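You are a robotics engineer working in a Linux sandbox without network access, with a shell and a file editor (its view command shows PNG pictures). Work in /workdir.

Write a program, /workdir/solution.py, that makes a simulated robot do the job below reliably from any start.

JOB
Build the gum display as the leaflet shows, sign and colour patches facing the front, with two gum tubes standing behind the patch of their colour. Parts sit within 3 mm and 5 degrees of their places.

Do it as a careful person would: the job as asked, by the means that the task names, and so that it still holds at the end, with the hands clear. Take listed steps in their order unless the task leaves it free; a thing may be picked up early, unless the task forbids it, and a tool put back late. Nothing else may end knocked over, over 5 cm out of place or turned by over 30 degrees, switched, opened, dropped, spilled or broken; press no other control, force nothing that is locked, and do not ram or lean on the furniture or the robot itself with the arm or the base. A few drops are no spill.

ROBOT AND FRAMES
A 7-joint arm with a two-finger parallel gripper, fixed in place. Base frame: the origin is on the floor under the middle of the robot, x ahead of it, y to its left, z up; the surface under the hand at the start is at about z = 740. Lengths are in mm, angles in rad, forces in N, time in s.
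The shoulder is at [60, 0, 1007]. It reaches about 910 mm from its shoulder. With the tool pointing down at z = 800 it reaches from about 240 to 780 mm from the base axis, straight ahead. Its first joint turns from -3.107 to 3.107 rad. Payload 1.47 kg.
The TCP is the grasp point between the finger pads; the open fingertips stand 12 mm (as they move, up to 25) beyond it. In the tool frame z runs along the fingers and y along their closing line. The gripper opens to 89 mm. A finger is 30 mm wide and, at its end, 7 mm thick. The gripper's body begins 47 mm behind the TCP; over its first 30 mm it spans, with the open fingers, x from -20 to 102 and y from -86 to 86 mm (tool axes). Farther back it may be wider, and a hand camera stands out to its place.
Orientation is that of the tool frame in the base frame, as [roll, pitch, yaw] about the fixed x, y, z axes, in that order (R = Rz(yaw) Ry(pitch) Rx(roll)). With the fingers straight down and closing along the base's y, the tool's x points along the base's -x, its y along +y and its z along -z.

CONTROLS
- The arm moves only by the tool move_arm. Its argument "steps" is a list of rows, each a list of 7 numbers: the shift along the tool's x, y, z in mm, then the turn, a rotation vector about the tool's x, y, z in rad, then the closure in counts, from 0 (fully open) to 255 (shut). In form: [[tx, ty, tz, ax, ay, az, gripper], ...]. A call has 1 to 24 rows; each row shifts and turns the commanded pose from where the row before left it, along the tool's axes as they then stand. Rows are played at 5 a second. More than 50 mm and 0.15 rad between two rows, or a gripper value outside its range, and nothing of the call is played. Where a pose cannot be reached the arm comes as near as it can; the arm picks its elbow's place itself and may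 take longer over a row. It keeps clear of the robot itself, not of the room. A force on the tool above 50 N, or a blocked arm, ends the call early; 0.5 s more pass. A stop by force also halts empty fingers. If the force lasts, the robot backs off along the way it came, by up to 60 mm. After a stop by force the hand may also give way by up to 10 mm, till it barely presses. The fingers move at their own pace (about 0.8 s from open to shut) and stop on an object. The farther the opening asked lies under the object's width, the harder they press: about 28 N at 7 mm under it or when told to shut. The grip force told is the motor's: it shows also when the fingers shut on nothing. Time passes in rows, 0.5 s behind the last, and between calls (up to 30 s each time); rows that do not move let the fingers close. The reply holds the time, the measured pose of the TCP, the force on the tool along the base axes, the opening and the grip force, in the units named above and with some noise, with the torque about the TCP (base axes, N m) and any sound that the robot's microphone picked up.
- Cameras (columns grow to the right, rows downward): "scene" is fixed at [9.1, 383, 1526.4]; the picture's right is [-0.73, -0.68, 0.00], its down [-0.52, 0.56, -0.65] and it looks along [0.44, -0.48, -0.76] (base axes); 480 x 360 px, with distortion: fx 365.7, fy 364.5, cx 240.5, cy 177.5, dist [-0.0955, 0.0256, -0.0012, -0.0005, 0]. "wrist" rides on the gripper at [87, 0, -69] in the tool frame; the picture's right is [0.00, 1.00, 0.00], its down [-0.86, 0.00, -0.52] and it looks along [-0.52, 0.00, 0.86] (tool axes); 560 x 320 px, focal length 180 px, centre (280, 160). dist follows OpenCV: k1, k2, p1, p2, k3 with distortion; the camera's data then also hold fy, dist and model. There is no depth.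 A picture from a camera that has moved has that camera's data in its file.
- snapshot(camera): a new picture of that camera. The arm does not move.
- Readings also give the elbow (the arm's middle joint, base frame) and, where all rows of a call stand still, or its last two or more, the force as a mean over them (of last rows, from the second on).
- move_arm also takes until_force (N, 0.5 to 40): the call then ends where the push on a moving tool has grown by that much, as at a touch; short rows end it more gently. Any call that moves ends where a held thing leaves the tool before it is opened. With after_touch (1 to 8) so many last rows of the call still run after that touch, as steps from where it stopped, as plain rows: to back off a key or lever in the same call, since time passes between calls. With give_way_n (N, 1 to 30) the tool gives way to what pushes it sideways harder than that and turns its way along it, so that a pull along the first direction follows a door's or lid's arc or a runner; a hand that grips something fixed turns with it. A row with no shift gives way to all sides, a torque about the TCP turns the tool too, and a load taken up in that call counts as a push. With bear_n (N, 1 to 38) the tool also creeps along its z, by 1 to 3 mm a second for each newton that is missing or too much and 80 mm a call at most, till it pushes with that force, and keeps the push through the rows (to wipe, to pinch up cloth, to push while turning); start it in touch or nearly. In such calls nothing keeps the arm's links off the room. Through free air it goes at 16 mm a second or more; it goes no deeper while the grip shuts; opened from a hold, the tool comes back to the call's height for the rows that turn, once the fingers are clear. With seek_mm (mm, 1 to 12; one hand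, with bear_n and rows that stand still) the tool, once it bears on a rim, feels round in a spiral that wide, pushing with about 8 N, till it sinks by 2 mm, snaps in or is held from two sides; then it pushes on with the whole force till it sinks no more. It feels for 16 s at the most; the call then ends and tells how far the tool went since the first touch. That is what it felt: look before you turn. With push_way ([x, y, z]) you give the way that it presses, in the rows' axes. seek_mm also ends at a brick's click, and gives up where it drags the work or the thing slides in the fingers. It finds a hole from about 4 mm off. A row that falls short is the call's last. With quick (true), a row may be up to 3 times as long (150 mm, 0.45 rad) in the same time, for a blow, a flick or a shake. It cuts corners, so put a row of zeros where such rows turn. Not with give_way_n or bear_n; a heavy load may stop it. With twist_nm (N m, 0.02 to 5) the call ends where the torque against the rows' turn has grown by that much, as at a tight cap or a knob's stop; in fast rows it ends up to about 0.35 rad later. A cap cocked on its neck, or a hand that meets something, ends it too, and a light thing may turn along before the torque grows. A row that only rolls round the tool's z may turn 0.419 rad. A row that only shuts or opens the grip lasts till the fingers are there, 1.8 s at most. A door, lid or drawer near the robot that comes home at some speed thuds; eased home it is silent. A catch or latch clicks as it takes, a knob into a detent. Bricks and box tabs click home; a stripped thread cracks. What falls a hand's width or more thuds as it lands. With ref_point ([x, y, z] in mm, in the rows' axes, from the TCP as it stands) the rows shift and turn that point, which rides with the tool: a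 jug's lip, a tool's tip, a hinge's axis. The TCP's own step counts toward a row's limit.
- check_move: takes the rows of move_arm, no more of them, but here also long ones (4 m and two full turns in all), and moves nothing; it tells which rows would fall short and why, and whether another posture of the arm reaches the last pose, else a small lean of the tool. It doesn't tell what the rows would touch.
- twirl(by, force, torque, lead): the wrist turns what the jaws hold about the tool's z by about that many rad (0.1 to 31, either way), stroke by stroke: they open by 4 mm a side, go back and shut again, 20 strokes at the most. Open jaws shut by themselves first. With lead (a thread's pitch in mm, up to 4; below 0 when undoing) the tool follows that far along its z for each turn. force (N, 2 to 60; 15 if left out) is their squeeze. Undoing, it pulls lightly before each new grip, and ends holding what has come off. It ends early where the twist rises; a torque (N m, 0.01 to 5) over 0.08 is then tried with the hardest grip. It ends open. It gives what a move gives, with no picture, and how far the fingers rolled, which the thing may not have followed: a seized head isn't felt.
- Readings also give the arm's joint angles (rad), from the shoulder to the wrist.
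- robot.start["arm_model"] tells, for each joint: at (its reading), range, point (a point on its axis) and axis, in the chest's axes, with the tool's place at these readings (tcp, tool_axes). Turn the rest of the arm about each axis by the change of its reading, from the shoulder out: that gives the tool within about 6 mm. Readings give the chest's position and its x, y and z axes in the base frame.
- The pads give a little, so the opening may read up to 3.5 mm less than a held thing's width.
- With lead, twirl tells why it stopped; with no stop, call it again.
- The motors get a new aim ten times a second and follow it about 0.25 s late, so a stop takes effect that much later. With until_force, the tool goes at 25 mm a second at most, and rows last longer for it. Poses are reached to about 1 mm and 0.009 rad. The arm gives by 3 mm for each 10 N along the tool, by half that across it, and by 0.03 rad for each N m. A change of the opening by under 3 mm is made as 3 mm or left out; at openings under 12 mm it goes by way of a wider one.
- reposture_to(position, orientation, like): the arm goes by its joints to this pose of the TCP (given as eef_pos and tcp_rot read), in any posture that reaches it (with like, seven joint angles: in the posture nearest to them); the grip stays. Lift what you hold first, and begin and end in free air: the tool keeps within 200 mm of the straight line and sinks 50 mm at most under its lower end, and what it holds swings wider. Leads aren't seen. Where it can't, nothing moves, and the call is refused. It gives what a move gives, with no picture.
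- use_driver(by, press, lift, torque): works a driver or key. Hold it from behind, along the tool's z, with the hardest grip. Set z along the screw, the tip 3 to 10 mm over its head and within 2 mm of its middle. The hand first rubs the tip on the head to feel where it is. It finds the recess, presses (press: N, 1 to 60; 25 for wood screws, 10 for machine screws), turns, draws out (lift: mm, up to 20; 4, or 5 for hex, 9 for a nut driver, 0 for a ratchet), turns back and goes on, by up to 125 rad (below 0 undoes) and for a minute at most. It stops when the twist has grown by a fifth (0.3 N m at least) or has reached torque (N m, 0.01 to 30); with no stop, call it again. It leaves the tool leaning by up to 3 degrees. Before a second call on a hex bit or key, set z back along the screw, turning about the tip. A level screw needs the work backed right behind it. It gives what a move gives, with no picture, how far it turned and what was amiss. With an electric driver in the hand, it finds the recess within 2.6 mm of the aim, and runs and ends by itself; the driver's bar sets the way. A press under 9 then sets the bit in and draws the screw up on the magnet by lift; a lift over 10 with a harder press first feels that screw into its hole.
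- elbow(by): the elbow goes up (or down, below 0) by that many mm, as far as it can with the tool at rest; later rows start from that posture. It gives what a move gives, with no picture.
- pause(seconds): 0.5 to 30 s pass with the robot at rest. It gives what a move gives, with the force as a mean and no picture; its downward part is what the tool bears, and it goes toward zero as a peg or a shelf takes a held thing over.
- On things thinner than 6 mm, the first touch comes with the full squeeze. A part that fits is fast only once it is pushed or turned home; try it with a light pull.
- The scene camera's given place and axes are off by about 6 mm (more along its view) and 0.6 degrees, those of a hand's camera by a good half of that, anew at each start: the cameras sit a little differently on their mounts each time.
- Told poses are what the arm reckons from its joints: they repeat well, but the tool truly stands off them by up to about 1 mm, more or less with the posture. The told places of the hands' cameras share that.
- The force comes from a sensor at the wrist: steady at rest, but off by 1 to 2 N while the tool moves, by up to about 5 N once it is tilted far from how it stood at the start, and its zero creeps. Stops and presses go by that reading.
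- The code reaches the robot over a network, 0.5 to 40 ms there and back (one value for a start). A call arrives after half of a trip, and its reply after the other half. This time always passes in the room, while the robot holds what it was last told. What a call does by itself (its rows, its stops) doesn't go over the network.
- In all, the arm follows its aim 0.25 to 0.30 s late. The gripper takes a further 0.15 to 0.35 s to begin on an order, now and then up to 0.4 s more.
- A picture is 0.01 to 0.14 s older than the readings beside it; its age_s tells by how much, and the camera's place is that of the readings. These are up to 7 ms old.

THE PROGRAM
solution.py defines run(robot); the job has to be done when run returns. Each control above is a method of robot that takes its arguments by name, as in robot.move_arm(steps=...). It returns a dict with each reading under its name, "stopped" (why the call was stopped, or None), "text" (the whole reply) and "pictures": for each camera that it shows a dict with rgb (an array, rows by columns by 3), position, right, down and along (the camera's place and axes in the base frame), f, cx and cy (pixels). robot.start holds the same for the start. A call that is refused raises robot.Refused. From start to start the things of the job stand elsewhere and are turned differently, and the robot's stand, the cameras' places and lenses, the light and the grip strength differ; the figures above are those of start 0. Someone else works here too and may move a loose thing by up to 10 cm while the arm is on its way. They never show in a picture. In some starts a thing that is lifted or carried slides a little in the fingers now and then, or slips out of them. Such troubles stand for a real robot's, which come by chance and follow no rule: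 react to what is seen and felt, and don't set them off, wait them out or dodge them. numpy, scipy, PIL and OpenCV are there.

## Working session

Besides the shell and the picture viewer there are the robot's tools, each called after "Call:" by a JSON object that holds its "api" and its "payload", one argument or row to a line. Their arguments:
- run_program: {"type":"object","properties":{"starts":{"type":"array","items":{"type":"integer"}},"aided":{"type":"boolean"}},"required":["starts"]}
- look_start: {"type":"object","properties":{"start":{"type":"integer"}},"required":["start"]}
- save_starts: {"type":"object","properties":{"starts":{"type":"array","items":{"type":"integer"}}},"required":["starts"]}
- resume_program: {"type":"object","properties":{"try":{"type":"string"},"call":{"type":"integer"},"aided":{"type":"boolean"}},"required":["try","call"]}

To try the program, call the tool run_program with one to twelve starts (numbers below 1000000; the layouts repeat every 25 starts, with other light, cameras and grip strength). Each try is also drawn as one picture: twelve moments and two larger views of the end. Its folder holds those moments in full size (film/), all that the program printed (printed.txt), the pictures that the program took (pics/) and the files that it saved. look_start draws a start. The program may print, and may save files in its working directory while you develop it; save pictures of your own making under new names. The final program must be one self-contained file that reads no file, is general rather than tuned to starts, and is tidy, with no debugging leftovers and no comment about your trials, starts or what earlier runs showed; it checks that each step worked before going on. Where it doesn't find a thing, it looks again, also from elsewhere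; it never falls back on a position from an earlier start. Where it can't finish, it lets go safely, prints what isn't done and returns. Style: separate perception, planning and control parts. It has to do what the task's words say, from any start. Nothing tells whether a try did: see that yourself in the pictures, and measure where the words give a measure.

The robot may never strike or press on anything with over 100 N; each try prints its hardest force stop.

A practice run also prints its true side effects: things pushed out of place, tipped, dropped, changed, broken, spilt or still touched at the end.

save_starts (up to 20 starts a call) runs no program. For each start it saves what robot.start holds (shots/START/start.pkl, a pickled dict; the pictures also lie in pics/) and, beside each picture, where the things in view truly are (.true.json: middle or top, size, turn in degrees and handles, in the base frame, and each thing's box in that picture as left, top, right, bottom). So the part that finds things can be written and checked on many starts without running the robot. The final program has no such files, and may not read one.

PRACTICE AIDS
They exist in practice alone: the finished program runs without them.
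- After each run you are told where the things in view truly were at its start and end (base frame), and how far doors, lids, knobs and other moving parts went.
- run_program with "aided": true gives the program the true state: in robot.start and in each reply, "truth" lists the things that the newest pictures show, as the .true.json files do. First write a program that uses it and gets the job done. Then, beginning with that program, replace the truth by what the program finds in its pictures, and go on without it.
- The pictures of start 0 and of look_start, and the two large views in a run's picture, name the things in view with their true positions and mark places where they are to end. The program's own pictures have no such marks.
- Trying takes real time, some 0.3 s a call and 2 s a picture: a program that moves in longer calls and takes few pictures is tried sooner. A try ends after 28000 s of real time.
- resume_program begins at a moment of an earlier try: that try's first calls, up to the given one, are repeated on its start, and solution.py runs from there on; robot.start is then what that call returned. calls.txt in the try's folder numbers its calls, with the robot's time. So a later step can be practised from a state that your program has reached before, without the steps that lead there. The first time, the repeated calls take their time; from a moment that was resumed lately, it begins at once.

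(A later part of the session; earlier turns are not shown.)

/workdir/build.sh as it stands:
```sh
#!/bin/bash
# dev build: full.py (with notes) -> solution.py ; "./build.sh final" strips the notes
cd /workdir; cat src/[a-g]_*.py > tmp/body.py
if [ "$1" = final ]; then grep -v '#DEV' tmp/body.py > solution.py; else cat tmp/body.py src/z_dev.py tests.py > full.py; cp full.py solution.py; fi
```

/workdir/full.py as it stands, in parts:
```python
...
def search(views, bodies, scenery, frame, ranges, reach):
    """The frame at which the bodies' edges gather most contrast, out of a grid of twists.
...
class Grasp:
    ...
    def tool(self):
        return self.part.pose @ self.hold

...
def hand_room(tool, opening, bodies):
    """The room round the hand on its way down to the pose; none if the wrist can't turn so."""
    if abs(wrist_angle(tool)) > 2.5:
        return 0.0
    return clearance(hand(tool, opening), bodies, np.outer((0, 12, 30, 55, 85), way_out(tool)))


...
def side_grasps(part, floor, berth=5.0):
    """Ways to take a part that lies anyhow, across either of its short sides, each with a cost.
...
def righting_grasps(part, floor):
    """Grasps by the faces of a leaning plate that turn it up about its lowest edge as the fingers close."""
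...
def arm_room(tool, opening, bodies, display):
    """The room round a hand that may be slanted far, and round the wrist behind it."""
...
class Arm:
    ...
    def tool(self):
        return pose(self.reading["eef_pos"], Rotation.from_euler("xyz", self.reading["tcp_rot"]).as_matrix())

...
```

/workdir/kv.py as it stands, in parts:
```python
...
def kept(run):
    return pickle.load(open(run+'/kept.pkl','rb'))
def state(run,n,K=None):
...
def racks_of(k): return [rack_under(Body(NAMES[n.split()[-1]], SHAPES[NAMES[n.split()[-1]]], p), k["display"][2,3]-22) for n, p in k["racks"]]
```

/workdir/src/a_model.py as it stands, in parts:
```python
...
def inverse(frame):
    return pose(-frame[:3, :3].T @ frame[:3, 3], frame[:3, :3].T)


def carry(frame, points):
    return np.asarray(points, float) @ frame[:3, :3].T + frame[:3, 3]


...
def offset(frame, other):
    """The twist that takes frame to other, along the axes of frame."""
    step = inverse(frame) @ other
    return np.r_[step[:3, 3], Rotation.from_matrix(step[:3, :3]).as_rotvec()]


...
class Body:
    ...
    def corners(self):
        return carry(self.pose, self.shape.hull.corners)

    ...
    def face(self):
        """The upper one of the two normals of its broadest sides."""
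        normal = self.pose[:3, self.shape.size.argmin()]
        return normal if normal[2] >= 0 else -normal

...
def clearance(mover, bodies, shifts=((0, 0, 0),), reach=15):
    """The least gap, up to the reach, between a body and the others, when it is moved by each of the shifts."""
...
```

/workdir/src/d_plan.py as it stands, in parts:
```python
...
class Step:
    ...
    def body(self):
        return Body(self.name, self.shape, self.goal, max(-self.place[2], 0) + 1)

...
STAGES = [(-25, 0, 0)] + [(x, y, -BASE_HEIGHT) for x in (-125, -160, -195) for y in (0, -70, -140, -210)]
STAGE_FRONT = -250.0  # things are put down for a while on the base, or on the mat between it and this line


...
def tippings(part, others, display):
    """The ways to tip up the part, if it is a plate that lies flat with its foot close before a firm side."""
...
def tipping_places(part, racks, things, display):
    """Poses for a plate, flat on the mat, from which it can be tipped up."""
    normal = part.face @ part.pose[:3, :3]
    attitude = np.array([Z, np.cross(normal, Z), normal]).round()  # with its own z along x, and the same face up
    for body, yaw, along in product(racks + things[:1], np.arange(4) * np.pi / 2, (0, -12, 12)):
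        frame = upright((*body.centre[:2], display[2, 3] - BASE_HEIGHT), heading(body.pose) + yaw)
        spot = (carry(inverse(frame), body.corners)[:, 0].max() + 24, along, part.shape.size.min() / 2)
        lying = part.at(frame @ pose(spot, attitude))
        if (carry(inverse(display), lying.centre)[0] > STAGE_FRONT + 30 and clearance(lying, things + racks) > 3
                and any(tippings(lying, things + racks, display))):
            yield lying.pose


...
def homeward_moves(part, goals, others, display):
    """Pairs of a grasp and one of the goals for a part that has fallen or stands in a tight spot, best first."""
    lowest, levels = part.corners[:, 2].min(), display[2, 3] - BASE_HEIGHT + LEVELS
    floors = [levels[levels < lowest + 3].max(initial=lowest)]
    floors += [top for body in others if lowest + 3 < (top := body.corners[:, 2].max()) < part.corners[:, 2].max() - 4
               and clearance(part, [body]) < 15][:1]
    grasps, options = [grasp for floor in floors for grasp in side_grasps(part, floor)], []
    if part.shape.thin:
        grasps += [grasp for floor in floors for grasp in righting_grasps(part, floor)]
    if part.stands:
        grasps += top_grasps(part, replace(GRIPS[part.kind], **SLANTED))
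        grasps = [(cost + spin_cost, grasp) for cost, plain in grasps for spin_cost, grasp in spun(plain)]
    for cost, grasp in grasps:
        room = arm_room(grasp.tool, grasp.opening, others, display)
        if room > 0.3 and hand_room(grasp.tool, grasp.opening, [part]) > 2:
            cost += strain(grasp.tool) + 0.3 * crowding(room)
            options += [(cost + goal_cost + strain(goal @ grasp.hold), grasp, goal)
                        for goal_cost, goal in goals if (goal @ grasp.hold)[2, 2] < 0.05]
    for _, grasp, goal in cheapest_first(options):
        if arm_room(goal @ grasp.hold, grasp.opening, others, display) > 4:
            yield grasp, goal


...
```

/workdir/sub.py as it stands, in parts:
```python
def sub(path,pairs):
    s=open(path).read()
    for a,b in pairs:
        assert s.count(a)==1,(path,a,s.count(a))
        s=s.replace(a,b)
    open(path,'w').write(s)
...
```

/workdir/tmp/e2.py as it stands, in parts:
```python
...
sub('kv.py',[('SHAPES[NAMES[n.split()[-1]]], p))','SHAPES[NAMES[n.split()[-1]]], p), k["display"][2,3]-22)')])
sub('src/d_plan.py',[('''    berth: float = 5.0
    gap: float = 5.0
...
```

```bash
cd /workdir && cat src/g_job.py src/z_dev.py; cat t_q.py
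```

```text
# ======================================================================================
# The job: handling the parts
# ======================================================================================

class Job:
    """Takes the leaflet's steps in their order."""

    def __init__(self, robot):
        self.arm = Arm(robot)
        self.bench = Bench(robot, self.arm)
        self.colours = None     # of the low wall's patches, from left to right
        self.grasp = None       # the latest one, with the part where it was taken from
        self.grip_view = None   # of the held part as it was gripped
        self.gripped = None     # the held part as it was gripped, in the tool's frame
        self.slide = 0.0        # how far it has slid down since
        self.misses = []        # the tool's poses at grasps that have failed in this step
        self.set_aside = []     # the places to which things were moved out of the way in this step

    def run(self):
        bench = self.bench
        if RESUME: return dev_resume(self)  #DEV
        self.arm.unwind()
        bench.find_display()
        bench.survey_bench()
        if TESTS: return dev_tests(self)  #DEV
        for step in building_steps():
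            self.take_step(step)
        stocking = stocking_steps(self.colours)
        for step in stocking:
            try:
                self.take_step(step)
            except Missing as missing:
                print(f"{step.name}: {missing}")
        for step in stocking:  # a tube may have been nudged while its neighbours went in
            if step.body in bench.built:
                bench.built.remove(step.body)
                bench.loose.append(step.body.at(bench.display @ step.goal))
                self.take_step(step)

    def take_step(self, step):
        note("=====", step.name, np.array(step.place), "call", CALLS[0])  #DEV
        self.misses, self.set_aside, setbacks = [], [], []
        while len(setbacks) < 14 and sum(isinstance(setback, Bump) for setback in setbacks) < 3:
            try:
                if setbacks:
                    self.start_afresh()
                self.try_step(step)
                return
            except Setback as setback:
                print(f"{step.name}: {setback}")
                note("SETBACK", setback)  #DEV
                setbacks.append(setback)
        raise Trouble(f"the {step.name} could not be put in place")

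    def start_afresh(self):
        """After a setback: frees the hand, takes it up, and looks for what has left it."""
        arm, bench = self.arm, self.bench
        if bench.held and arm.grip_width:
            self.set_down(self.grasp.part.pose)
        elif bench.held:
            note("DROPPED at", arm.tool[:3, 3], "from", self.grasp.part.position)  #DEV
            part = bench.held.at(arm.tool @ bench.held.pose)
            bench.held, bench.stray = None, part.at(shifted(part.pose, Z * (bench.mat - part.corners[:, 2].min())))
            arm.shift(40 * Z, 10, force=10)
        arm.unwind()
        bench.find_stray()

    def try_step(self, step):
        bench = self.bench
        part = bench.find(step.name, carry(bench.display, step.place))
        if step.holds(part, bench.display):
            bench.loose.remove(part)
            bench.stray = part
            home = abs(part.position[2] - carry(bench.display, step.place)[2]) < 1.5
        else:
            self.pick(part, step)
            home = self.insert(step)
        self.check(step, home)
        bench.stray = None
        bench.built.append(step.body)

    # Picking up

    def first_reachable(self, part, moves, entry):
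        """The first of the pairs of a grasp and a goal that the arm can carry out, or None."""
        @lru_cache(maxsize=None)
        def worth_trying(grasp):
            untried = all(separation(grasp.tool, miss) > 12 for miss in self.misses)
            return untried and self.arm.reaches(grasp.above, grasp.tool)

        for grasp, goal in islice((move for move in islice(moves, 3000) if worth_trying(move[0])), 100):
            seat, held = goal @ grasp.hold, grasp.part.at(inverse(grasp.hold))
            carrying = self.bench.way_to(grasp.tool, shifted(seat, Z * (entry + 30)), held, but=part)
            if self.arm.reaches(grasp.above, grasp.tool, *carrying, seat):
                note("grasp", CALLS[0], grasp.hold[:3, 3], "width", grasp.width, "from", grasp.tool[:3, 2], "to", seat[:3, 2], goal[:3, 2], getattr(grasp, "rooms", ""))  #DEV
                return grasp, goal
        return None

    def face_front(self, part):
        """Reads a standing part's print, if it has one, and turns its frame to suit; False if it can't be read."""
        if part.name == "low wall":
            self.colours = self.bench.read_front(part, PATCH_HEIGHT, read_patches)
            return bool(self.colours)
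        if part.kind == "sign":
            reading = self.bench.read_front(part, 45, read_print)
            if reading == "inverted":
                part.pose = part.pose @ part.shape.turned(np.pi * X)
            return reading == "upright"
        return True

    def pick(self, part, step):
        """Takes the part in a way that suits its place; where that can't be done, moves it or a neighbour first."""
        bench = self.bench
        if part.stands and self.face_front(part):
            moves = roomy_moves(part, GRIPS[part.kind], bench.display @ step.goal, bench.obstacles(part), bench.mount)
            if move := self.first_reachable(part, moves, step.entry):
                self.take(part, move[0])
                return
        self.arm.unwind()
        neighbours = [body for body in nearby(bench.loose, part.centre, 160)
                      if body is not part and not any(nearby([body], place, 15) for place in self.set_aside)]
        neighbours.sort(key=lambda body: clearance(part, [body], reach=160))
        if (self.tip_up(part) or self.move_aside(part, [])
                or any(self.move_aside(body, [part, bench.assembly()[0]]) for body in neighbours)):
            raise Setback("things had to be moved before it could be taken the right way")
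        raise Trouble(f"the hand has no room to take the {part.name}")

    def tip_up(self, part):
        """Stands up a plate that lies flat before a firm side; False if it doesn't lie so."""
        arm, bench = self.arm, self.bench
        tipping = next((tipping for tipping in tippings(part, bench.obstacles(part), bench.display)
                        if arm.reaches(shifted(tipping.tool, 100 * Z), tipping.tool)), None)
        if not tipping:
            return False
        arm.closure = SHUT
        bench.travel(shifted(tipping.tool, 25 * Z))
        bench.loose.remove(part)
        bench.stray = part
        arm.shift(-30 * Z, 1, force=3)
        note("   floor", (arm.tool - tipping.tool)[2, 3], arm.reading["force"])  #DEV
        arm.play([shifted(arm.aim, Z)] * 3)
        note("   floor", (arm.tool - tipping.tool)[2, 3], arm.reading["force"])  #DEV
        if not arm.shift((tipping.run + 12) * tipping.way, 1, force=6):
            note("   wall", (arm.tool - tipping.tool)[:3, 3] @ tipping.way - tipping.run, arm.reading["force"])  #DEV
            origin = arm.tool[:3, 3]  #DEV
            arm.bear([arm.aim] * 4, tipping.way, 6)
            for angles in np.linspace(0, 1.5, 7)[:-1, None] + np.linspace(0, 0.25, int(tipping.radius / 6) + 2):
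                path = [shifted(arm.aim, tipping.shift(angle) - tipping.shift(angles[0])) for angle in angles[1:]]
                arm.bear(path, -tipping.outward(angles.mean()), 6)
                note("   arc", angles[-1], np.array([tipping.way, Z]) @ (arm.tool[:3, 3] - origin - tipping.shift(angles[-1])), np.array([tipping.way, Z]) @ arm.reading["force"], arm.reading["text"][-120:].split("]]")[-1])  #DEV
            bench.stray = part.at(pose(part.position + (tipping.run - 10) * tipping.way,
                                       turn(np.cross(Z, tipping.way) * np.pi / 2) @ part.pose[:3, :3]))
        arm.shift(25 * Z, 4, force=15)
        return True

    def move_aside(self, part, shunned):
        """Sets the part down at a free place, upright if it can, and well away from the shunned bodies."""
        bench = self.bench
        goals = [(cost, goal) for cost, goal in resting_poses(part, bench.racks, bench.things(part), bench.display)
                 if all(clearance(body, [part.at(goal)], reach=70) > 60 for body in shunned)]
        move = self.first_reachable(part, homeward_moves(part, goals, bench.obstacles(part), bench.display), 20)
        if move:
            self.take(part, move[0])
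            self.set_down(move[1])
            self.set_aside.append(move[1][:3, 3])
        return bool(move)

    def take(self, part, grasp):
        """Takes a last look at the part, grips it, sees how the fingers hold it, and lifts it."""
        arm, bench = self.arm, self.bench
        arm.closure = closure_for(grasp.opening)
        bench.travel(grasp.above)
        part.pose = grasp.part.pose @ grasp.slouch
        if not bench.confirm(part):
            raise Setback("things have been moved")
        bench.loose.remove(part)
        bench.stray = part
        self.grasp = grasp = replace(grasp, part=part.at(part.pose @ inverse(grasp.slouch)))
        self.misses.append(grasp.tool)
        arm.feel(shifted(grasp.above, -11 * way_out(grasp.tool)), grasp.tool, stride=4, force=6)
        arm.rest()
        note("   at grasp", offset(grasp.tool, arm.tool) * [1, 1, 1, 1e3, 1e3, 1e3])  #DEV
        if arm.tool[2, 3] > grasp.tool[2, 3] + 4 or not arm.grip(grasp.width):
            self.let_go(grasp.opening)
            raise Setback("the fingers did not close on it")
        along_pads = offset(grasp.tool, arm.tool) * (1, 0, 1, 0, 1, 0)
        held = replace(part, pose=inverse(nudged(grasp.hold, along_pads)), sunk=part.sunk + 2 * part.stands)
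        bench.stray, self.grip_view, self.slide = None, bench.snap(), 0.0
        bench.held = self.gripped = replace(bench.sight_held(self.grip_view, held, 1.0), sunk=-1)
        if not arm.shift(26 * way_out(arm.aim), 4, force=15):
            arm.feel(grasp.tool)
            self.let_go(grasp.opening)
            raise Setback("it did not come free")
        self.misses.pop()

    def let_go(self, opening):
        """Opens the fingers and takes the hand up, gently till the fingertips are over the part."""
        arm, bench = self.arm, self.bench
        if bench.held:
            bench.held, bench.stray = None, bench.held.at(arm.tool @ bench.held.pose)
        arm.open_to(opening)
        direction = way_out(arm.aim)
        rise = bench.stray.corners[:, 2].max() + 2 - hand(arm.tool, opening).corners[:, 2].min()
        arm.shift(direction * max(rise, 5) / direction[2], 5, force=10)
        arm.move(shifted(arm.aim, 22 * Z))

    # Putting down

    def follow_slide(self, view):
        """Brings the held part's pose up to date; True if it has slid in the fingers since the last look."""
        slide = slide_between(self.grip_view, view, self.gripped) if self.grasp.part.stands else 0.0
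        if abs(slide - self.slide) < 1.5:
            return False
        self.slide = slide
        self.bench.held = self.gripped.at(shifted(self.gripped.pose, -slide * self.grip_view.hand.pose[2, :3]))
        return True

    def seat(self, goal):
        """The tool's pose when the held part is at the goal."""
        return goal @ inverse(self.bench.held.pose)

    def gap(self, goal):
        return self.arm.tool[2, 3] - self.seat(goal)[2, 3]

    def hover(self, goal, height):
        """Carries the held part to a height over its goal, and gives the view from there."""
        self.bench.travel(shifted(self.seat(goal), (height + 22) * Z))
        for _ in range(3):
            self.arm.feel(shifted(self.seat(goal), height * Z), stride=4)
            self.arm.rest()
            view = self.bench.snap()
            if not self.follow_slide(view):
                break
        return view

    def line_up(self, target):
        """Takes the held part exactly to where it is when the tool is at the target."""
        if self.arm.feel(target):
            self.arm.rest()
            self.arm.line_up(target, feet(self.bench.held, target))

    def start_in_slot(self, seat, depth):
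        """Dips one end of a plate into its slot, slides it to the slot's end and lets the other end follow.

        An end that comes down on the rim is tried again a little to either side. False if that doesn't help."""
        arm, (middle, side) = self.arm, foot_line(self.bench.held, seat)
        along, length = unit(side), np.linalg.norm(side)
        tilted = swung(seat, middle, np.cross(Z, along) * 5 / length)
        swings = np.outer((0, 1.1, -1.1, 2.2, -2.2, 0), Z / length)
        for swing in swings:
            self.line_up(shifted(swung(tilted, middle - side / 2, swing), Z * (depth + 6.5) - 2.5 * along))
            entered = arm.shift(-14 * Z, 0.7, force=3)
            note("   dipped", offset(seat, arm.tool) * [1, 1, 1, 1e3, 1e3, 1e3], arm.reading["force"], arm.reading["torque"])  #DEV
            if entered or arm.shift(1.5 * Z, force=15) and arm.snug_up(along, 8):
                break
        snug = arm.aim
        for swing in swings[:-1]:
            if not entered:
                arm.feel(swung(snug, middle + side / 2, swing), force=15)
                entered = arm.shift(-5.5 * Z, 1, force=3) or snug[2, 3] - arm.tool[2, 3] > 4
                note("   entered", offset(seat, arm.tool) * [1, 1, 1, 1e3, 1e3, 1e3], arm.reading["force"], arm.reading["torque"])  #DEV
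        if entered:
            arm.feel(shifted(arm.aim @ inverse(tilted) @ seat, -0.7 * along - 2 * Z), stride=0.7, force=8)
        return entered

    def find_notches(self, along):
        """Tries a plate that has come to rest early a little to either side, in case its notches have missed."""
        arm = self.arm
        raised = shifted(arm.aim, 3 * Z)
        for side in (1.6, -1.6, 3.2, -3.2, 0):
            arm.shift(Z * (raised[2, 3] - arm.aim[2, 3]), force=15)
            arm.feel(shifted(raised, side * along), stride=1)
            sank = arm.shift(-8 * Z, 1)
            note("   NOTCH", side, sank, arm.tool[:3, 3] - raised[:3, 3])  #DEV
            if sank:
                arm.shift(-SIGN_NOTCH * Z, force=8)
                return

    def lower(self, goal, step):
        """Lowers the held part to its goal, feeling for the way in where it is caught; gives the height left."""
        arm, seat = self.arm, self.seat(goal)
        if not step.slot or np.linalg.norm(foot_line(self.bench.held, seat)[1]) < 100:
            self.line_up(shifted(seat, Z * (step.entry + 4)))
        elif not self.start_in_slot(seat, step.entry):
            return step.entry
        arm.shift(-(self.gap(goal) + self.slide + 6) * Z, force=4 if step.play else 8)
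        note("   gap", self.gap(goal), arm.reading["force"], offset(seat, arm.tool) * [1, 1, 1, 1e3, 1e3, 1e3])  #DEV
        if step.body.kind == "sign" and step.entry > FORK_DEPTH and self.gap(goal) > SIGN_NOTCH - 3:
            self.find_notches(goal[:3, 1])
        if self.gap(goal) > step.shortfall:
            self.follow_slide(self.bench.snap())
        before = np.inf
        while step.shortfall < self.gap(goal) < before - 1.5 and not step.play:
            before = self.gap(goal)
            arm.seek()
            note("   SEEK gap", self.gap(goal), arm.reading["force"], offset(seat, arm.tool) * [1, 1, 1, 1e3, 1e3, 1e3])  #DEV
            if np.linalg.norm((arm.tool - seat)[:2, 3]) > 4.5:
                break
        return self.gap(goal)

    def set_down(self, goal):
        """Puts the held part down outside the display and lets go."""
        part = self.bench.held.at(goal)
        if abs(part.corners[:, 2].min() - self.bench.mat - RACK_FLOOR) < 2:
            step = Step(part.name, (0, 0, 0), footing(part.name)[1], slot=True)
        else:
            step = Step(part.name, (0, 0, 0), 3, play=3, shortfall=20)
        for _ in range(3):
            view = self.hover(goal, step.entry + 10)
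            self.bench.held = self.bench.sight_held(view, self.bench.held, 0.01 if self.slide else 0.2)
            if self.lower(goal, step) < step.shortfall or step.play:
                break
        self.let_go(self.grasp.opening)

    def insert(self, step):
        """Puts the held part in its place and lets go; False if it may not have gone all the way down."""
        arm, bench = self.arm, self.bench
        for _ in range(3):
            view = self.hover(bench.display @ step.goal, step.entry + 8)
            if not bench.track(view, step.mouth):
                bench.find_display_again()
                continue
            bench.held = bench.sight_held(view, bench.held, 0.01 if self.slide else 0.2)
            gap = self.lower(bench.display @ step.goal, step)
            if gap < step.shortfall:
                self.let_go(self.grasp.release)
                return bool(step.play) or abs(gap) < 2.5 and not self.slide
            arm.shift(Z * max(view.hand.pose[2, 3] - arm.aim[2, 3], 3), 3, force=15)
        raise Setback("it does not go in")

    # Checking

    def check(self, step, home):
        """Makes sure that a part that was let go sits in its place, by sight and, in doubt, by touch."""
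        for _ in range(4):
            seen, miss = self.bench.sight_placed(step)
            if not (seen and home) and not self.press_home():
                raise Setback("it does not sit in its place")
            if not seen or np.linalg.norm(miss) < 1.3 or not self.set_right(step, miss):
                return
            home = True

    def grasp_in_place(self, style):
        """A grasp in that style on the part that was let go, as it stands in its place; None if there is none."""
        part = self.bench.stray
        grasps = grasps_in_place(part, replace(GRIPS[part.kind], **style), self.bench.obstacles(part))
        return next((grasp for grasp in grasps if self.arm.reaches(grasp.above, grasp.tool)), None)

    def press_home(self):
        """Presses on the top of the part that was let go; False if the top isn't where it belongs."""
        arm, bench, grasp = self.arm, self.bench, self.grasp_in_place(TOUCHING)
        if not grasp:
            return False
        arm.closure = SHUT
        bench.travel(grasp.above)
        touched = not arm.feel(shifted(grasp.tool, -8 * Z), force=6)
        excess = clearance(hand(arm.tool, 0), [bench.stray], reach=60)
        note("   PRESS", touched, excess)  #DEV
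        arm.move(grasp.above)
        if touched and excess > 2.5:
            bench.stray = bench.stray.at(shifted(bench.stray.pose, excess * Z))
        return touched and abs(excess) < 2.5

    def set_right(self, step, miss):
        """Moves a part that stands beside its place by that miss; False if the hand has no room for it."""
        arm, bench, grasp = self.arm, self.bench, self.grasp_in_place(SHALLOW if step.play else {})
        note("   SET RIGHT", miss, bool(grasp))  #DEV
        if not grasp:
            return False
        start = shifted(grasp.tool, bench.display[:3, :2] @ miss)
        arm.closure = closure_for(grasp.opening)
        bench.travel(shifted(start, Z * (grasp.depth + 12)))
        if arm.feel(start) and arm.grip(grasp.width):
            end = shifted(nudged(grasp.tool, offset(start, arm.tool) * (1, 0, 1, 0, 1, 0)), 3 * Z)
            arm.feel(shifted(start, 3 * Z), end, stride=1.5, force=15)
            arm.rest()
            arm.line_up(end, [(0, 0, fingertip(grasp.width))])
            note("   shifted", offset(end, arm.tool) * [1, 1, 1, 1e3, 1e3, 1e3])  #DEV
            arm.shift(-4.5 * Z, 1, force=3)
        self.let_go(grasp.release)
        return True

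    def stand_down(self):
        """Puts back what the fingers still hold, or else sets it down under the hand, and takes the hand clear."""
        with suppress(Trouble):
            if self.bench.held and self.arm.grip_width:
                self.set_down(self.grasp.part.pose)
        with suppress(Trouble):
            if self.arm.grip_width:
                self.arm.shift(-300 * Z, 5)
                self.let_go(self.grasp.opening)
        with suppress(Trouble):
            self.arm.shift(100 * Z, 20, force=10)


def run(robot):
    robot = counted(robot)  #DEV
    job = Job(robot)
    try:
        job.run()
    except Trouble as trouble:
        print(f"Stopped: {trouble}.")
    finally:
        dump()  #DEV
        job.stand_down()
        dump()  #DEV
        left = kit_without(job.bench.built)
        print(f"Not in place: {', '.join(left)}." if left else "The display is built and stocked.")


np.set_printoptions(precision=2, suppress=True, linewidth=200)
CALLS = [0]
KEPT = {}
SHARES = np.zeros(3)
LOG = []
TRUTH = [None]
def note(*items):
    LOG.append(" ".join(str(round(float(i), 2) if isinstance(i, (float, np.floating)) else i) for i in items))
class counted:
    def __init__(self, robot): self.robot = robot
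    def __getattr__(self, name):
        thing = getattr(self.robot, name)
        if callable(thing) and name[0].islower():
            def call(**kw):
                CALLS[0] += 1
                reply = thing(**kw)
                if name == "snapshot": TRUTH[0] = reply.get("truth")
                return reply
            return call
        return thing
def log_reading(arm):
    r = arm.reading
    if any(w in r["text"].lower() for w in ("heard", "thud", "sound", "click")): note("SOUND", CALLS[0], r["text"][-300:].replace("\n", " | "))
    if not r["stopped"] and "short" in r["text"]: note("   TEXT", CALLS[0], r["text"][:500].replace("\n", " | "))
    if r["stopped"]:
        why = r["stopped"].replace("the force on the tool changed by as much as was asked", "touch").split("; the commanded")[0]
        note("   stopped:", CALLS[0], why[:160], arm.tool[:3, 3], r["force"], arm.opening)
def keep(bench):
    note("   snap", CALLS[0])
    KEPT[CALLS[0]] = dict(tool=bench.arm.tool, mount=bench.mount, opening=bench.arm.opening, grey=bench.grey, display=bench.display, truth=TRUTH[0],
                          built=[(b.name, b.pose, b.sunk) for b in bench.built], loose=[(b.name, b.pose, b.sunk) for b in bench.loose],
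                          racks=[(b.name, b.pose) for b in bench.racks], stray=bench.stray and (bench.stray.name, bench.stray.pose), held=bench.held and (bench.held.name, bench.held.pose))
def dump():
    import pickle
    pickle.dump(KEPT, open("kept.pkl", "wb"))
    open("log.txt", "w").write("\n".join(LOG) + "\n")
class Done(Exception): pass
def dev_tests(job):
    arm, bench = job.arm, job.bench
    steps = building_steps() + stocking_steps(FLAVOURS)
    for name, point, roll, yaw in TESTS:
        step = next(s for s in steps if s.name == name)
        first = [True]
        def insert(step):
            if first[0]:
                first[0] = False
                frame = bench.display @ upright(np.array(point) - BASE_HEIGHT * Z, yaw) @ pose((0, 0, 0), turn(np.array(roll)))
                bench.travel(job.seat(frame))
                arm.open_to(FULL_OPENING); arm.rest(4)
                arm.grip_width = 0.0; raise Setback("TEST DROP")
            job.set_down(job.grasp.part.pose)
            bench.find_stray()
            raise Done()
        job.insert = insert
        try:
            job.take_step(step)
        except Done:
            print("RECOVERED", name, CALLS[0])
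        except Trouble as trouble:
            print("FAILED", name, trouble, CALLS[0]); job.stand_down(); bench.stray = None
        dump()
class Done(Exception): pass
RESUME = None
def dev_resume(job):
    import pickle
    run, call, count = RESUME
    K = pickle.load(open("/workdir/runs/%s/kept.pkl" % run, "rb")); k = K[min(n for n in K if n > call)]
    bench = job.bench; CALLS[0] = call
    bench.mount, bench.grey, bench.display = k["mount"], k["grey"], k["display"]
    bench.built = [Body(n, SHAPES[n], p, s) for n, p, s in k["built"]]
    bench.loose = [Body(n, SHAPES[n], p, s) for n, p, s in k["loose"]]
    names = {"panel": "side panel", "divider": "lane divider", "post": "sign post", "sign": "header sign", "wall": "low wall"}
    bench.racks = [rack_under(Body(names[n.split()[-1]], SHAPES[names[n.split()[-1]]], p), bench.mat) for n, p in k["racks"]]
    job.colours = list(FLAVOURS)
    for step in (building_steps() + stocking_steps(FLAVOURS))[len(bench.built):][:count]:
        job.take_step(step)

from kv import *
import sys,collections
for r in sys.argv[1:]:
  K=kept(r); n=min(n for n in K if any(p[2,2]<.9 for _,p,_ in K[n]['loose']))
  v,built,loose,k=state(r,n,K); D=k['display']; racks=racks_of(k)
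  part=[b for b in loose if not b.stands][0]; print('##',r,n,part.name,offset(D,part.pose)*[1,1,1,57,57,57],'lowest',part.corners[:,2].min()-D[2,3]+22)
  things=built+[b for b in loose if b is not part]; others=things+racks
  t=time.time(); goals=list(resting_poses(part,racks,things,D)); print(collections.Counter(int(c//25) for c,g in goals),time.time()-t)
  print([tuple(carry(inverse(D),part.at(g).centre)[:2].round()) for c,g in goals if c==50])
  M=list(islice(homeward_moves(part,goals,others,D),100)); print(len(M),time.time()-t)
  for g,goal in M[:60:15]: print(g.hold[:3,3],round(g.width,1),round(g.opening),'skew',offset(pose(),g.slouch)[3:],g.tool[:3,2]@D[:3,:3],round(arm_room(g.tool,g.opening,others,D),1),'->',carry(inverse(D),part.at(goal).centre),(goal@g.hold)[:3,2]@D[:3,:3])
```

```bash
cd /workdir && export OMP_NUM_THREADS=1 OPENBLAS_NUM_THREADS=1 && cat kv.py && cat > t_q2.py <<'EOF'
from kv import *
import sys,collections
r=sys.argv[1]
K=kept(r); n=min(n for n in K if any(p[2,2]<.9 for _,p,_ in K[n]['loose']))
v,built,loose,k=state(r,n,K); D=k['display']; racks=racks_of(k)
part=[b for b in loose if not b.stands][0]; print('##',r,n,part.name,offset(D,part.pose)*[1,1,1,57,57,57],'lowest',part.corners[:,2].min()-D[2,3]+22)
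print(carry(inverse(D),part.corners).round(0)+[0,0,22]); print('face',part.face@D[:3,:3])
things=built+[b for b in loose if b is not part]; others=things+racks
for b in others:
    c=clearance(part,[b],reach=40)
    if c<40: 
        P=carry(inverse(D),b.corners)+[0,0,22]; print(b.name,round(c,1),P.min(0),P.max(0))
lowest=part.corners[:,2].min(); mat=D[2,3]-22
for floor in (mat,mat+16,mat+22):
    G=list(righting_grasps(part,floor)); S=list(side_grasps(part,floor))
    print(floor-mat,len(G),len(S))
    for name,L in (('right',G),('side',S)):
        R=[(round(arm_room(g.tool,g.opening,others,D),1),round(hand_room(g.tool,g.opening,[part]),1),round(c,2),round(g.opening),(g.tool[:3,2]@D[:3,:3]).round(2)) for c,g in L]
        R.sort(key=lambda x:-x[0])
        for x in R[:6]: print('  ',name,x)
EOF
python t_q2.py runs/040_start200
```

```text
from dv import *
def kept(run):
    return pickle.load(open(run+'/kept.pkl','rb'))
def state(run,n,K=None):
    K=K or kept(run); k=K[n]
    files=sorted(glob.glob(run+'/pics/*_wrist.png'),key=lambda f:int(f.split('/')[-1].split('_')[0]))[1:]
    pic=loadpic(files[sorted(K).index(n)][:-4])
    v=View(pic,k['tool']@k['mount'],hand(k["tool"],k["opening"],False),k['grey'])
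    sh=lambda n: BASE if n=='base' else SHAPES[n]
    built=[Body(a,sh(a),k['display']@p,s) for a,p,s in [('base',np.eye(4),-5)]*(not k['built'] or k['built'][0][0]!='base')+k['built']] if k['display'] is not None else []
    loose=[Body(a,sh(a),p,s) for a,p,s in k['loose']]
    return v,built,loose,k
NAMES = {"panel": "side panel", "divider": "lane divider", "post": "sign post", "sign": "header sign", "wall": "low wall"}
def racks_of(k): return [rack_under(Body(NAMES[n.split()[-1]], SHAPES[NAMES[n.split()[-1]]], p), k["display"][2,3]-22) for n, p in k["racks"]]
## runs/040_start200 305 lane divider [  -9.64 -117.73  -19.81   53.33   -0.91   -0.2 ] lowest -0.5588502562455915
[[ -70. -138.   14.]
 [ -62. -139.   15.]
 [ -70. -119.   -1.]
 [ -62. -119.    0.]
 [ -70. -135.   18.]
 [ -62. -136.   19.]
 [ -70. -116.    3.]
 [ -62. -116.    4.]
 [ -62. -139.   15.]
 [ -61. -140.   15.]
 [ -62. -119.    0.]
 [ -60. -120.    0.]
 [ -62. -136.   19.]
 [ -61. -137.   19.]
 [ -62. -116.    4.]
 [ -60. -117.    4.]
 [ -61. -140.   15.]
 [ -55. -140.   16.]
 [ -61. -125.    4.]
 [ -55. -125.    4.]
 [ -61. -137.   19.]
 [ -55. -138.   20.]
 [ -61. -122.    8.]
 [ -55. -122.    8.]
 [ -55. -140.   16.]
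 [ -54. -141.   16.]
 [ -55. -120.    1.]
 [ -53. -119.    0.]
 [ -55. -138.   20.]
 [ -54. -138.   20.]
 [ -55. -117.    5.]
 [ -53. -116.    4.]
 [ -54. -141.   16.]
 [ -14. -147.   21.]
 [ -53. -119.    0.]
 [ -14. -119.    0.]
 [ -54. -138.   20.]
 [ -14. -144.   25.]
 [ -53. -116.    4.]
 [ -14. -116.    4.]
 [ -14. -147.   21.]
 [ -13. -148.   21.]
 [ -14. -119.    0.]
 [ -12. -120.    1.]
 [ -14. -144.   25.]
 [ -13. -145.   25.]
 [ -14. -116.    4.]
 [ -12. -117.    5.]
 [ -13. -148.   21.]
 [  -7. -149.   22.]
 [ -13. -133.   10.]
 [  -7. -133.   10.]
 [ -13. -145.   25.]
 [  -7. -146.   26.]
 [ -13. -130.   14.]
 [  -7. -130.   14.]
 [  -7. -149.   22.]
 [  -6. -149.   22.]
 [  -7. -120.    1.]
 [  -5. -119.    0.]
 [  -7. -146.   26.]
 [  -6. -146.   26.]
 [  -7. -117.    5.]
 [  -5. -116.    4.]
 [  -6. -149.   22.]
 [  33. -156.   27.]
 [  -5. -119.    0.]
 [  34. -120.    1.]
 [  -6. -146.   26.]
 [  33. -153.   31.]
 [  -5. -116.    4.]
 [  34. -117.    5.]
 [  33. -156.   27.]
 [  35. -156.   27.]
 [  34. -120.    1.]
 [  36. -121.    2.]
 [  33. -153.   31.]
 [  35. -153.   31.]
 [  34. -117.    5.]
 [  36. -118.    6.]
 [  35. -156.   27.]
 [  40. -157.   28.]
 [  35. -137.   14.]
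 [  41. -137.   14.]
 [  35. -153.   31.]
 [  40. -154.   32.]
 [  35. -134.   18.]
 [  41. -134.   18.]
 [  40. -157.   28.]
 [  42. -157.   28.]
 [  41. -121.    2.]
 [  43. -120.    1.]
 [  40. -154.   32.]
 [  42. -154.   32.]
 [  41. -118.    6.]
 [  43. -117.    5.]
 [  42. -157.   28.]
 [  50. -158.   29.]
 [  43. -120.    1.]
 [  50. -120.    1.]
 [  42. -154.   32.]
 [  50. -155.   33.]
 [  43. -117.    5.]
 [  50. -117.    5.]]
face [-0.    0.59  0.8 ]
base 1.3 [ -72.  -113.7    0. ] [ 93.  113.7  22. ]
side panel 13.9 [-62.  -97.5   8. ] [ 62.  -92.5 106. ]
step block 30.9 [  5. -88.  22.] [43. 88. 50.]
tall wall 19.0 [  45.5 -108.    22. ] [ 50.5 108.   96. ]
medium wall 19.2 [  -2.5 -108.    22. ] [  2.5 108.   86. ]
low wall 19.4 [ -50.5 -108.    22. ] [-45.5 108.   68. ]
rack of a panel 18.2 [ -92.94 -211.08    0.  ] [  65.3  -171.07   16.  ]
rack of a divider -2.4 [ -91.2  -173.02    0.  ] [  63.02 -133.14   16.  ]
0.0 182 30
   right (0.0, np.float64(4.0), np.float64(0.75), 33, array([-0.49,  0.58, -0.65]))
   right (0.0, np.float64(4.2), np.float64(0.98), 48, array([-0.7 ,  0.39, -0.6 ]))
   right (0.0, 0.0, np.float64(0.98), 48, array([-0.7 ,  0.39, -0.6 ]))
   right (0.0, np.float64(4.2), np.float64(1.04), 48, array([-0.49,  0.48, -0.73]))
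   right (0.0, np.float64(4.2), np.float64(1.14), 48, array([-0.7 ,  0.39, -0.6 ]))
   right (0.0, 0.0, np.float64(1.14), 48, array([-0.7 ,  0.39, -0.6 ]))
   side (np.float64(-5.9), 0.0, np.float64(0.4), 15, array([ 0.02,  0.8 , -0.59]))
   side (np.float64(-5.9), 0.0, np.float64(0.18), 15, array([ 0.02,  0.8 , -0.59]))
   side (np.float64(-5.9), 0.0, np.float64(0.07), 15, array([ 0.02,  0.8 , -0.59]))
   side (np.float64(-5.9), 0.0, np.float64(0.11), 15, array([ 0.02,  0.8 , -0.59]))
   side (np.float64(-5.9), 0.0, np.float64(0.14), 15, array([ 0.02,  0.8 , -0.59]))
   side (np.float64(-7.5), 0.0, np.float64(0.57), 15, array([-0.24,  0.78, -0.58]))
16.0 16 4
   right (np.float64(0.8), np.float64(4.2), np.float64(1.76), 48, array([ 0.02,  0.55, -0.83]))
   right (np.float64(0.8), np.float64(4.2), np.float64(2.24), 48, array([-0.24,  0.54, -0.81]))
   right (0.0, 0.0, np.float64(1.76), 48, array([ 0.02,  0.55, -0.83]))
   right (0.0, 0.0, np.float64(2.24), 48, array([-0.24,  0.54, -0.81]))
   right (0.0, np.float64(4.3), np.float64(2.33), 62, array([-0.69,  0.3 , -0.65]))
   right (0.0, 0.0, np.float64(2.33), 62, array([-0.69,  0.3 , -0.65]))
   side (np.float64(-2.2), 0.0, np.float64(4.62), 15, array([-0.24,  0.78, -0.58]))
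   side (np.float64(-2.4), 0.0, np.float64(4.0), 15, array([ 0.02,  0.8 , -0.59]))
   side (np.float64(-9.8), np.float64(5.0), np.float64(4.0), 15, array([ 0.02,  0.8 , -0.59]))
   side (np.float64(-10.6), np.float64(5.0), np.float64(4.62), 15, array([-0.24,  0.78, -0.58]))
22.0 0 0
```

```bash
cd /workdir && ls runs/040_start200 runs/040_start200/film; cat runs/040_start200/printed.txt | tail -20
```

```text
runs/040_start200:
calls.txt
film
film.png
kept.pkl
log.txt
pics
printed.txt
solution.py

runs/040_start200/film:
00_0s.png
01_25s.png
02_81s.png
03_112s.png
04_142s.png
05_198s.png
06_249s.png
07_352s.png
08_449s.png
09_560s.png
10_821s.png
11_899s.png
lane divider: it slipped out of the fingers
lane divider: it slipped out of the fingers
lane divider: things had to be moved before it could be taken the right way
lane divider: things had to be moved before it could be taken the right way
lane divider: things had to be moved before it could be taken the right way
lane divider: things had to be moved before it could be taken the right way
Stopped: the hand has no room to take the lane divider.
Not in place: lane divider, lane divider, lane divider, sign post, sign post, header sign, teal gum tube, orange gum tube, purple gum tube, white gum tube, teal gum tube, orange gum tube, purple gum tube, white gum tube.
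```

```bash
cd /workdir && export OMP_NUM_THREADS=1 OPENBLAS_NUM_THREADS=1 && cat > t_drop.py <<'EOF'
import glob,re,numpy as np,sys
np.set_printoptions(precision=0,suppress=True)
for f in sorted(glob.glob('runs/*/log.txt')):
    if int(f.split('/')[1][:3])<int(sys.argv[1]): continue
    L=open(f).read().split('\n'); D=None; name=None
    for i,l in enumerate(L):
        if l.startswith('display '):
            m=re.match(r'display \[(.*?)\] (\S+)',l); p=np.array(m[1].split(),float); a=np.radians(float(m[2])); R=np.array([[np.cos(a),-np.sin(a),0],[np.sin(a),np.cos(a),0],[0,0,1]]); D=(p,R)
        if l.startswith('====='): name=l[6:l.index('[')]
        if l.startswith('DROPPED') and D:
            m=re.match(r'DROPPED at \[(.*?)\] from \[(.*?)\]',l); t=(np.array(m[1].split(),float)-D[0])@D[1]+[0,0,22]; s=(np.array(m[2].split(),float)-D[0])@D[1]+[0,0,22]
            nxt=next((x for x in L[i:] if x.startswith('found') or x.startswith('=====')),'-')
            mm=re.search(r'\[(.*?)\]',nxt) if nxt.startswith('found') else None
            print(f.split('/')[1],name.ljust(16),'from',s,'tool',t,'->',np.array(mm[1].split(),float)+[0,0,22,0,0,0] if mm else 'LOST')
EOF
python t_drop.py 20
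```

```text
023_start19 purple gum tube  from [-136. -221.    0.] tool [-136. -216.  305.] -> [-137. -221.    0.    0.    0.  -45.]
024_start16 lane divider     from [ -13. -266.    4.] tool [   8. -275.  169.] -> LOST
024_start23 lane divider     from [ -15. -228.    4.] tool [  10. -227.  187.] -> [  -3. -228.    4.    0.    0.    1.]
024_start23 lane divider     from [ -12. -266.    4.] tool [ 24. -79. 180.] -> [  -8. -173.    4.   -0.    0.    1.]
024_start23 sign post        from [ 46. 190.   4.] tool [ 46. 190. 299.] -> [ 45. 191.   4.  -0.  -0.   5.]
024_start23 sign post        from [ 46. 270.   4.] tool [ 55. 221. 270.] -> [ 44. 270.   4.  -0.   0.   3.]
024_start23 purple gum tube  from [-206. -288.    0.] tool [-209. -285.  211.] -> [-206. -288.    0.    0.   -0.  -45.]
024_start4 step block       from [-47. 214.   0.] tool [-41. 229. 157.] -> [-47. 215.   0.   0.   0.  -3.]
026_start0 white gum tube   from [-137.  -85.    1.] tool [-190.  -51.  221.] -> [-163.  -48.   17.  -27.   87.   27.]
026_start0 sign post        from [ 45. 190.   4.] tool [-167.  -11.  124.] -> [-133.   -3.    7.   10.  -89.    4.]
026_start6 white gum tube   from [-136.  -86.    0.] tool [-223.  -26.   83.] -> [-195.  -19.   23.  128.   13. -115.]
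026_start6 sign post        from [ 44. 190.   4.] tool [-163.   -9.  126.] -> [-260.  -41.    6. -117.  -14. -117.]
027_start0 sign post        from [ 46. 191.   4.] tool [-139.   15.  131.] -> [-121.   19.    8.   12.  -90.    4.]
027_start0 side panel       from [ -13. -190.    5.] tool [-153.   -8.   86.] -> [-168.   28.   19.  100.   14.   14.]
027_start0 tall wall        from [-177.  203.    4.] tool [-35. -26. 112.] -> [-28. -21.  28. -13.  78.  10.]
027_start6 sign post        from [ 44. 190.   4.] tool [-138.   14.  131.] -> [-248.  -21.    6. -118.  -13. -116.]
027_start6 side panel       from [ -12. -190.    5.] tool [-152.   -8.   86.] -> [-166.   28.   21.  100.   14.   12.]
027_start6 tall wall        from [-177.  202.    4.] tool [-36. -24. 113.] -> [-26. -19.  28. -12.  77.   9.]
028_start16 sign post        from [ 45. 270.   4.] tool [ 78.  76. 271.] -> [ 69. 122.   0.   0.   0.  -1.]
028_start3 low wall         from [-216.  201.    4.] tool [-180.  158.  187.] -> [-216.  200.    4.    0.    0.   -0.]
028_start3 orange gum tube  from [-135. -290.    0.] tool [-138. -287.  122.] -> [-146. -280.   17. -106.   36.  106.]
028_start4 white gum tube   from [-205. -154.    0.] tool [-209. -151.  207.] -> [-206. -153.    0.    0.    0.  -32.]
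030_start18 lane divider     from [ -14. -266.    4.] tool [  11. -262.  180.] -> [ -14. -266.    4.    0.    0.    0.]
030_start18 sign post        from [ 45. 190.   4.] tool [ 45. 190. 297.] -> [ 47. 188.  -1.  -2.  -2.  -2.]
035_start0 sign post        from [ 45. 191.   4.] tool [-140.   13.  132.] -> [-120.   18.    8.   11.  -90.    5.]
035_start0 side panel       from [ -13. -191.    5.] tool [-154.   -9.   91.] -> [-175.   44.    1.   65.   18.   27.]
035_start0 tall wall        from [-177.  202.    4.] tool [-37. -24. 112.] -> [-23. -12.  41.   9. -95.  20.]
035_start6 sign post        from [ 43. 190.   4.] tool [-139.   15.  132.] -> [-119.   19.    7.   13.  -89.    5.]
035_start6 side panel       from [ -12. -190.    5.] tool [-151.   -6.   85.] -> [-167.   20.    9.   88.    7.   -6.]
035_start6 tall wall        from [-177.  201.    4.] tool [-36. -26. 113.] -> [ -26.  -20.   28. -108.  -17. -132.]
036_start14 medium wall      from [-138.  203.    4.] tool [-130.  191.  199.] -> [-139.  203.    4.    0.    0.    0.]
036_start14 white gum tube   from [-206. -152.    0.] tool [-187. -138.  308.] -> [-205. -153.    0.    0.    0.  -45.]
036_start14 white gum tube   from [-207. -152.    0.] tool [ -97. -103.  310.] -> [-114. -111.    0.    0.    0.  -45.]
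036_start8 step block       from [ 43. 271.   4.] tool [ 38. 271. 267.] -> [ 44. 268.  16.   0.   0.   4.]
038_start103 lane divider     from [ -12. -153.    4.] tool [ -35. -152.   70.] -> [ -14. -152.    4.    0.    0.   -0.]
038_start104 purple gum tube  from [-137. -221.    0.] tool [-145. -216.  292.] -> [ -99. -304.   17.  -84.   58.   84.]
038_start109 teal gum tube    from [-204. -222.    0.] tool [-210. -214.  274.] -> LOST
038_start118 step block       from [-32. 229.   0.] tool [-33. 229. 143.] -> [-33. 230.   0.   0.   0.   1.]
038_start118 teal gum tube    from [-138. -153.    0.] tool [-147. -148.  106.] -> [-139. -153.    0.    0.    0.   48.]
040_start200 lane divider     from [ -12. -152.    4.] tool [-27. -14. 182.] -> [ -10. -118.    2.   54.   -1.   -0.]
040_start200 lane divider     from [ -12. -229.    4.] tool [  -8. -181.  181.] -> [   1. -229.   11.   -0.   -7.    0.]
040_start202 orange gum tube  from [-148. -281.    0.] tool [-104. -151.  310.] -> [-121. -212.    0.    0.    0.  -45.]
040_start205 orange gum tube  from [-205.  -85.   -0.] tool [-213.  -79.  299.] -> [-168.    7.   19.   87.   59.  -83.]
040_start206 orange gum tube  from [-203.  -73.    0.] tool [-212.  -69.  249.] -> [-162.   -8.   17.   92.   51.  -92.]
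040_start211 white gum tube   from [-195. -146.    0.] tool [-203. -139.  308.] -> LOST
040_start214 lane divider     from [ -13. -228.    4.] tool [ 17. -98. 181.] -> [ -13. -191.   19.  -90.   -1.    1.]
040_start216 teal gum tube    from [-204. -222.    0.] tool [-84. -11. 307.] -> [-106.  -65.    0.    0.    0.   31.]
```

```bash
cd /workdir && export OMP_NUM_THREADS=1 OPENBLAS_NUM_THREADS=1 && cat sub.py && python - <<'EOF'
from sub import *
sub('src/d_plan.py',[
("""    floors = [levels[levels < lowest + 3].max(initial=lowest)]
    floors += [top for body in others if lowest + 3 < (top := body.corners[:, 2].max()) < part.corners[:, 2].max() - 4
               and clearance(part, [body]) < 15][:1]
""","""    tops = {round(body.corners[:, 2].max(), 1) for body in others if clearance(part, [body]) < 15}
    floors = [levels[levels < lowest + 3].max(initial=lowest)]
    floors += sorted(top for top in tops if lowest + 3 < top < part.corners[:, 2].max() - 4)[:2]
"""),
("""        if (carry(inverse(display), lying.centre)[0] > STAGE_FRONT + 30 and clearance(lying, things + racks) > 3
                and any(tippings(lying, things + racks, display))):
""","""        x, y, _ = carry(inverse(display), lying.centre)
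        if (x > STAGE_FRONT + 30 and abs(y) < STAGE_SIDE and clearance(lying, things + racks) > 3
                and any(tippings(lying, things + racks, display))):
"""),
("""STAGE_FRONT = -250.0  # things are put down for a while on the base, or on the mat between it and this line
""","""STAGE_FRONT, STAGE_SIDE = -250.0, 300.0  # things are put down for a while on the base, or on the mat within these lines
"""),
])
EOF
./build.sh && python t_q.py runs/040_start200 runs/040_start214
```

```text
def sub(path,pairs):
    s=open(path).read()
    for a,b in pairs:
        assert s.count(a)==1,(path,a,s.count(a))
        s=s.replace(a,b)
    open(path,'w').write(s)
def between(path,start,end,new):
    s=open(path).read()
    assert s.count(start)==1,(start,s.count(start))
    i=s.index(start); j=s.index(end,i+1) if end else len(s)
    open(path,'w').write(s[:i]+new+s[j:])
## runs/040_start200 305 lane divider [  -9.64 -117.73  -19.81   53.33   -0.91   -0.2 ] lowest -0.5588502562455915
Counter({0: 28, 2: 9}) 1.2073204517364502
[(np.float64(-177.0), np.float64(30.0)), (np.float64(-189.0), np.float64(30.0)), (np.float64(-165.0), np.float64(29.0)), (np.float64(-139.0), np.float64(30.0)), (np.float64(-151.0), np.float64(30.0)), (np.float64(-215.0), np.float64(30.0)), (np.float64(-203.0), np.float64(30.0)), (np.float64(-120.0), np.float64(0.0)), (np.float64(-120.0), np.float64(12.0))]
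18 4.289327621459961
[40.    0.   60.92] 5.0 48 skew [ 0.35 -0.   -0.01] [ 0.02  0.55 -0.83] 0.8 -> [-160.    0.    2.] [ 0.  0. -1.]
[50.54  0.   63.32] 5.0 48 skew [ 0.35 -0.   -0.01] [-0.24  0.54 -0.81] 0.8 -> [-125.    0.    2.] [ 0.18 -0.18 -0.97]
## runs/040_start214 297 lane divider [ -12.55 -191.2    -3.48  -89.53   -0.91    0.91] lowest 16.02413214088483
Counter({0: 34, 2: 10}) 1.1623494625091553
[(np.float64(-176.0), np.float64(29.0)), (np.float64(-188.0), np.float64(29.0)), (np.float64(-164.0), np.float64(29.0)), (np.float64(-139.0), np.float64(29.0)), (np.float64(-151.0), np.float64(29.0)), (np.float64(-215.0), np.float64(29.0)), (np.float64(-203.0), np.float64(29.0)), (np.float64(-120.0), np.float64(0.0)), (np.float64(-120.0), np.float64(12.0)), (np.float64(-120.0), np.float64(-12.0))]
0 2.621825695037842
```

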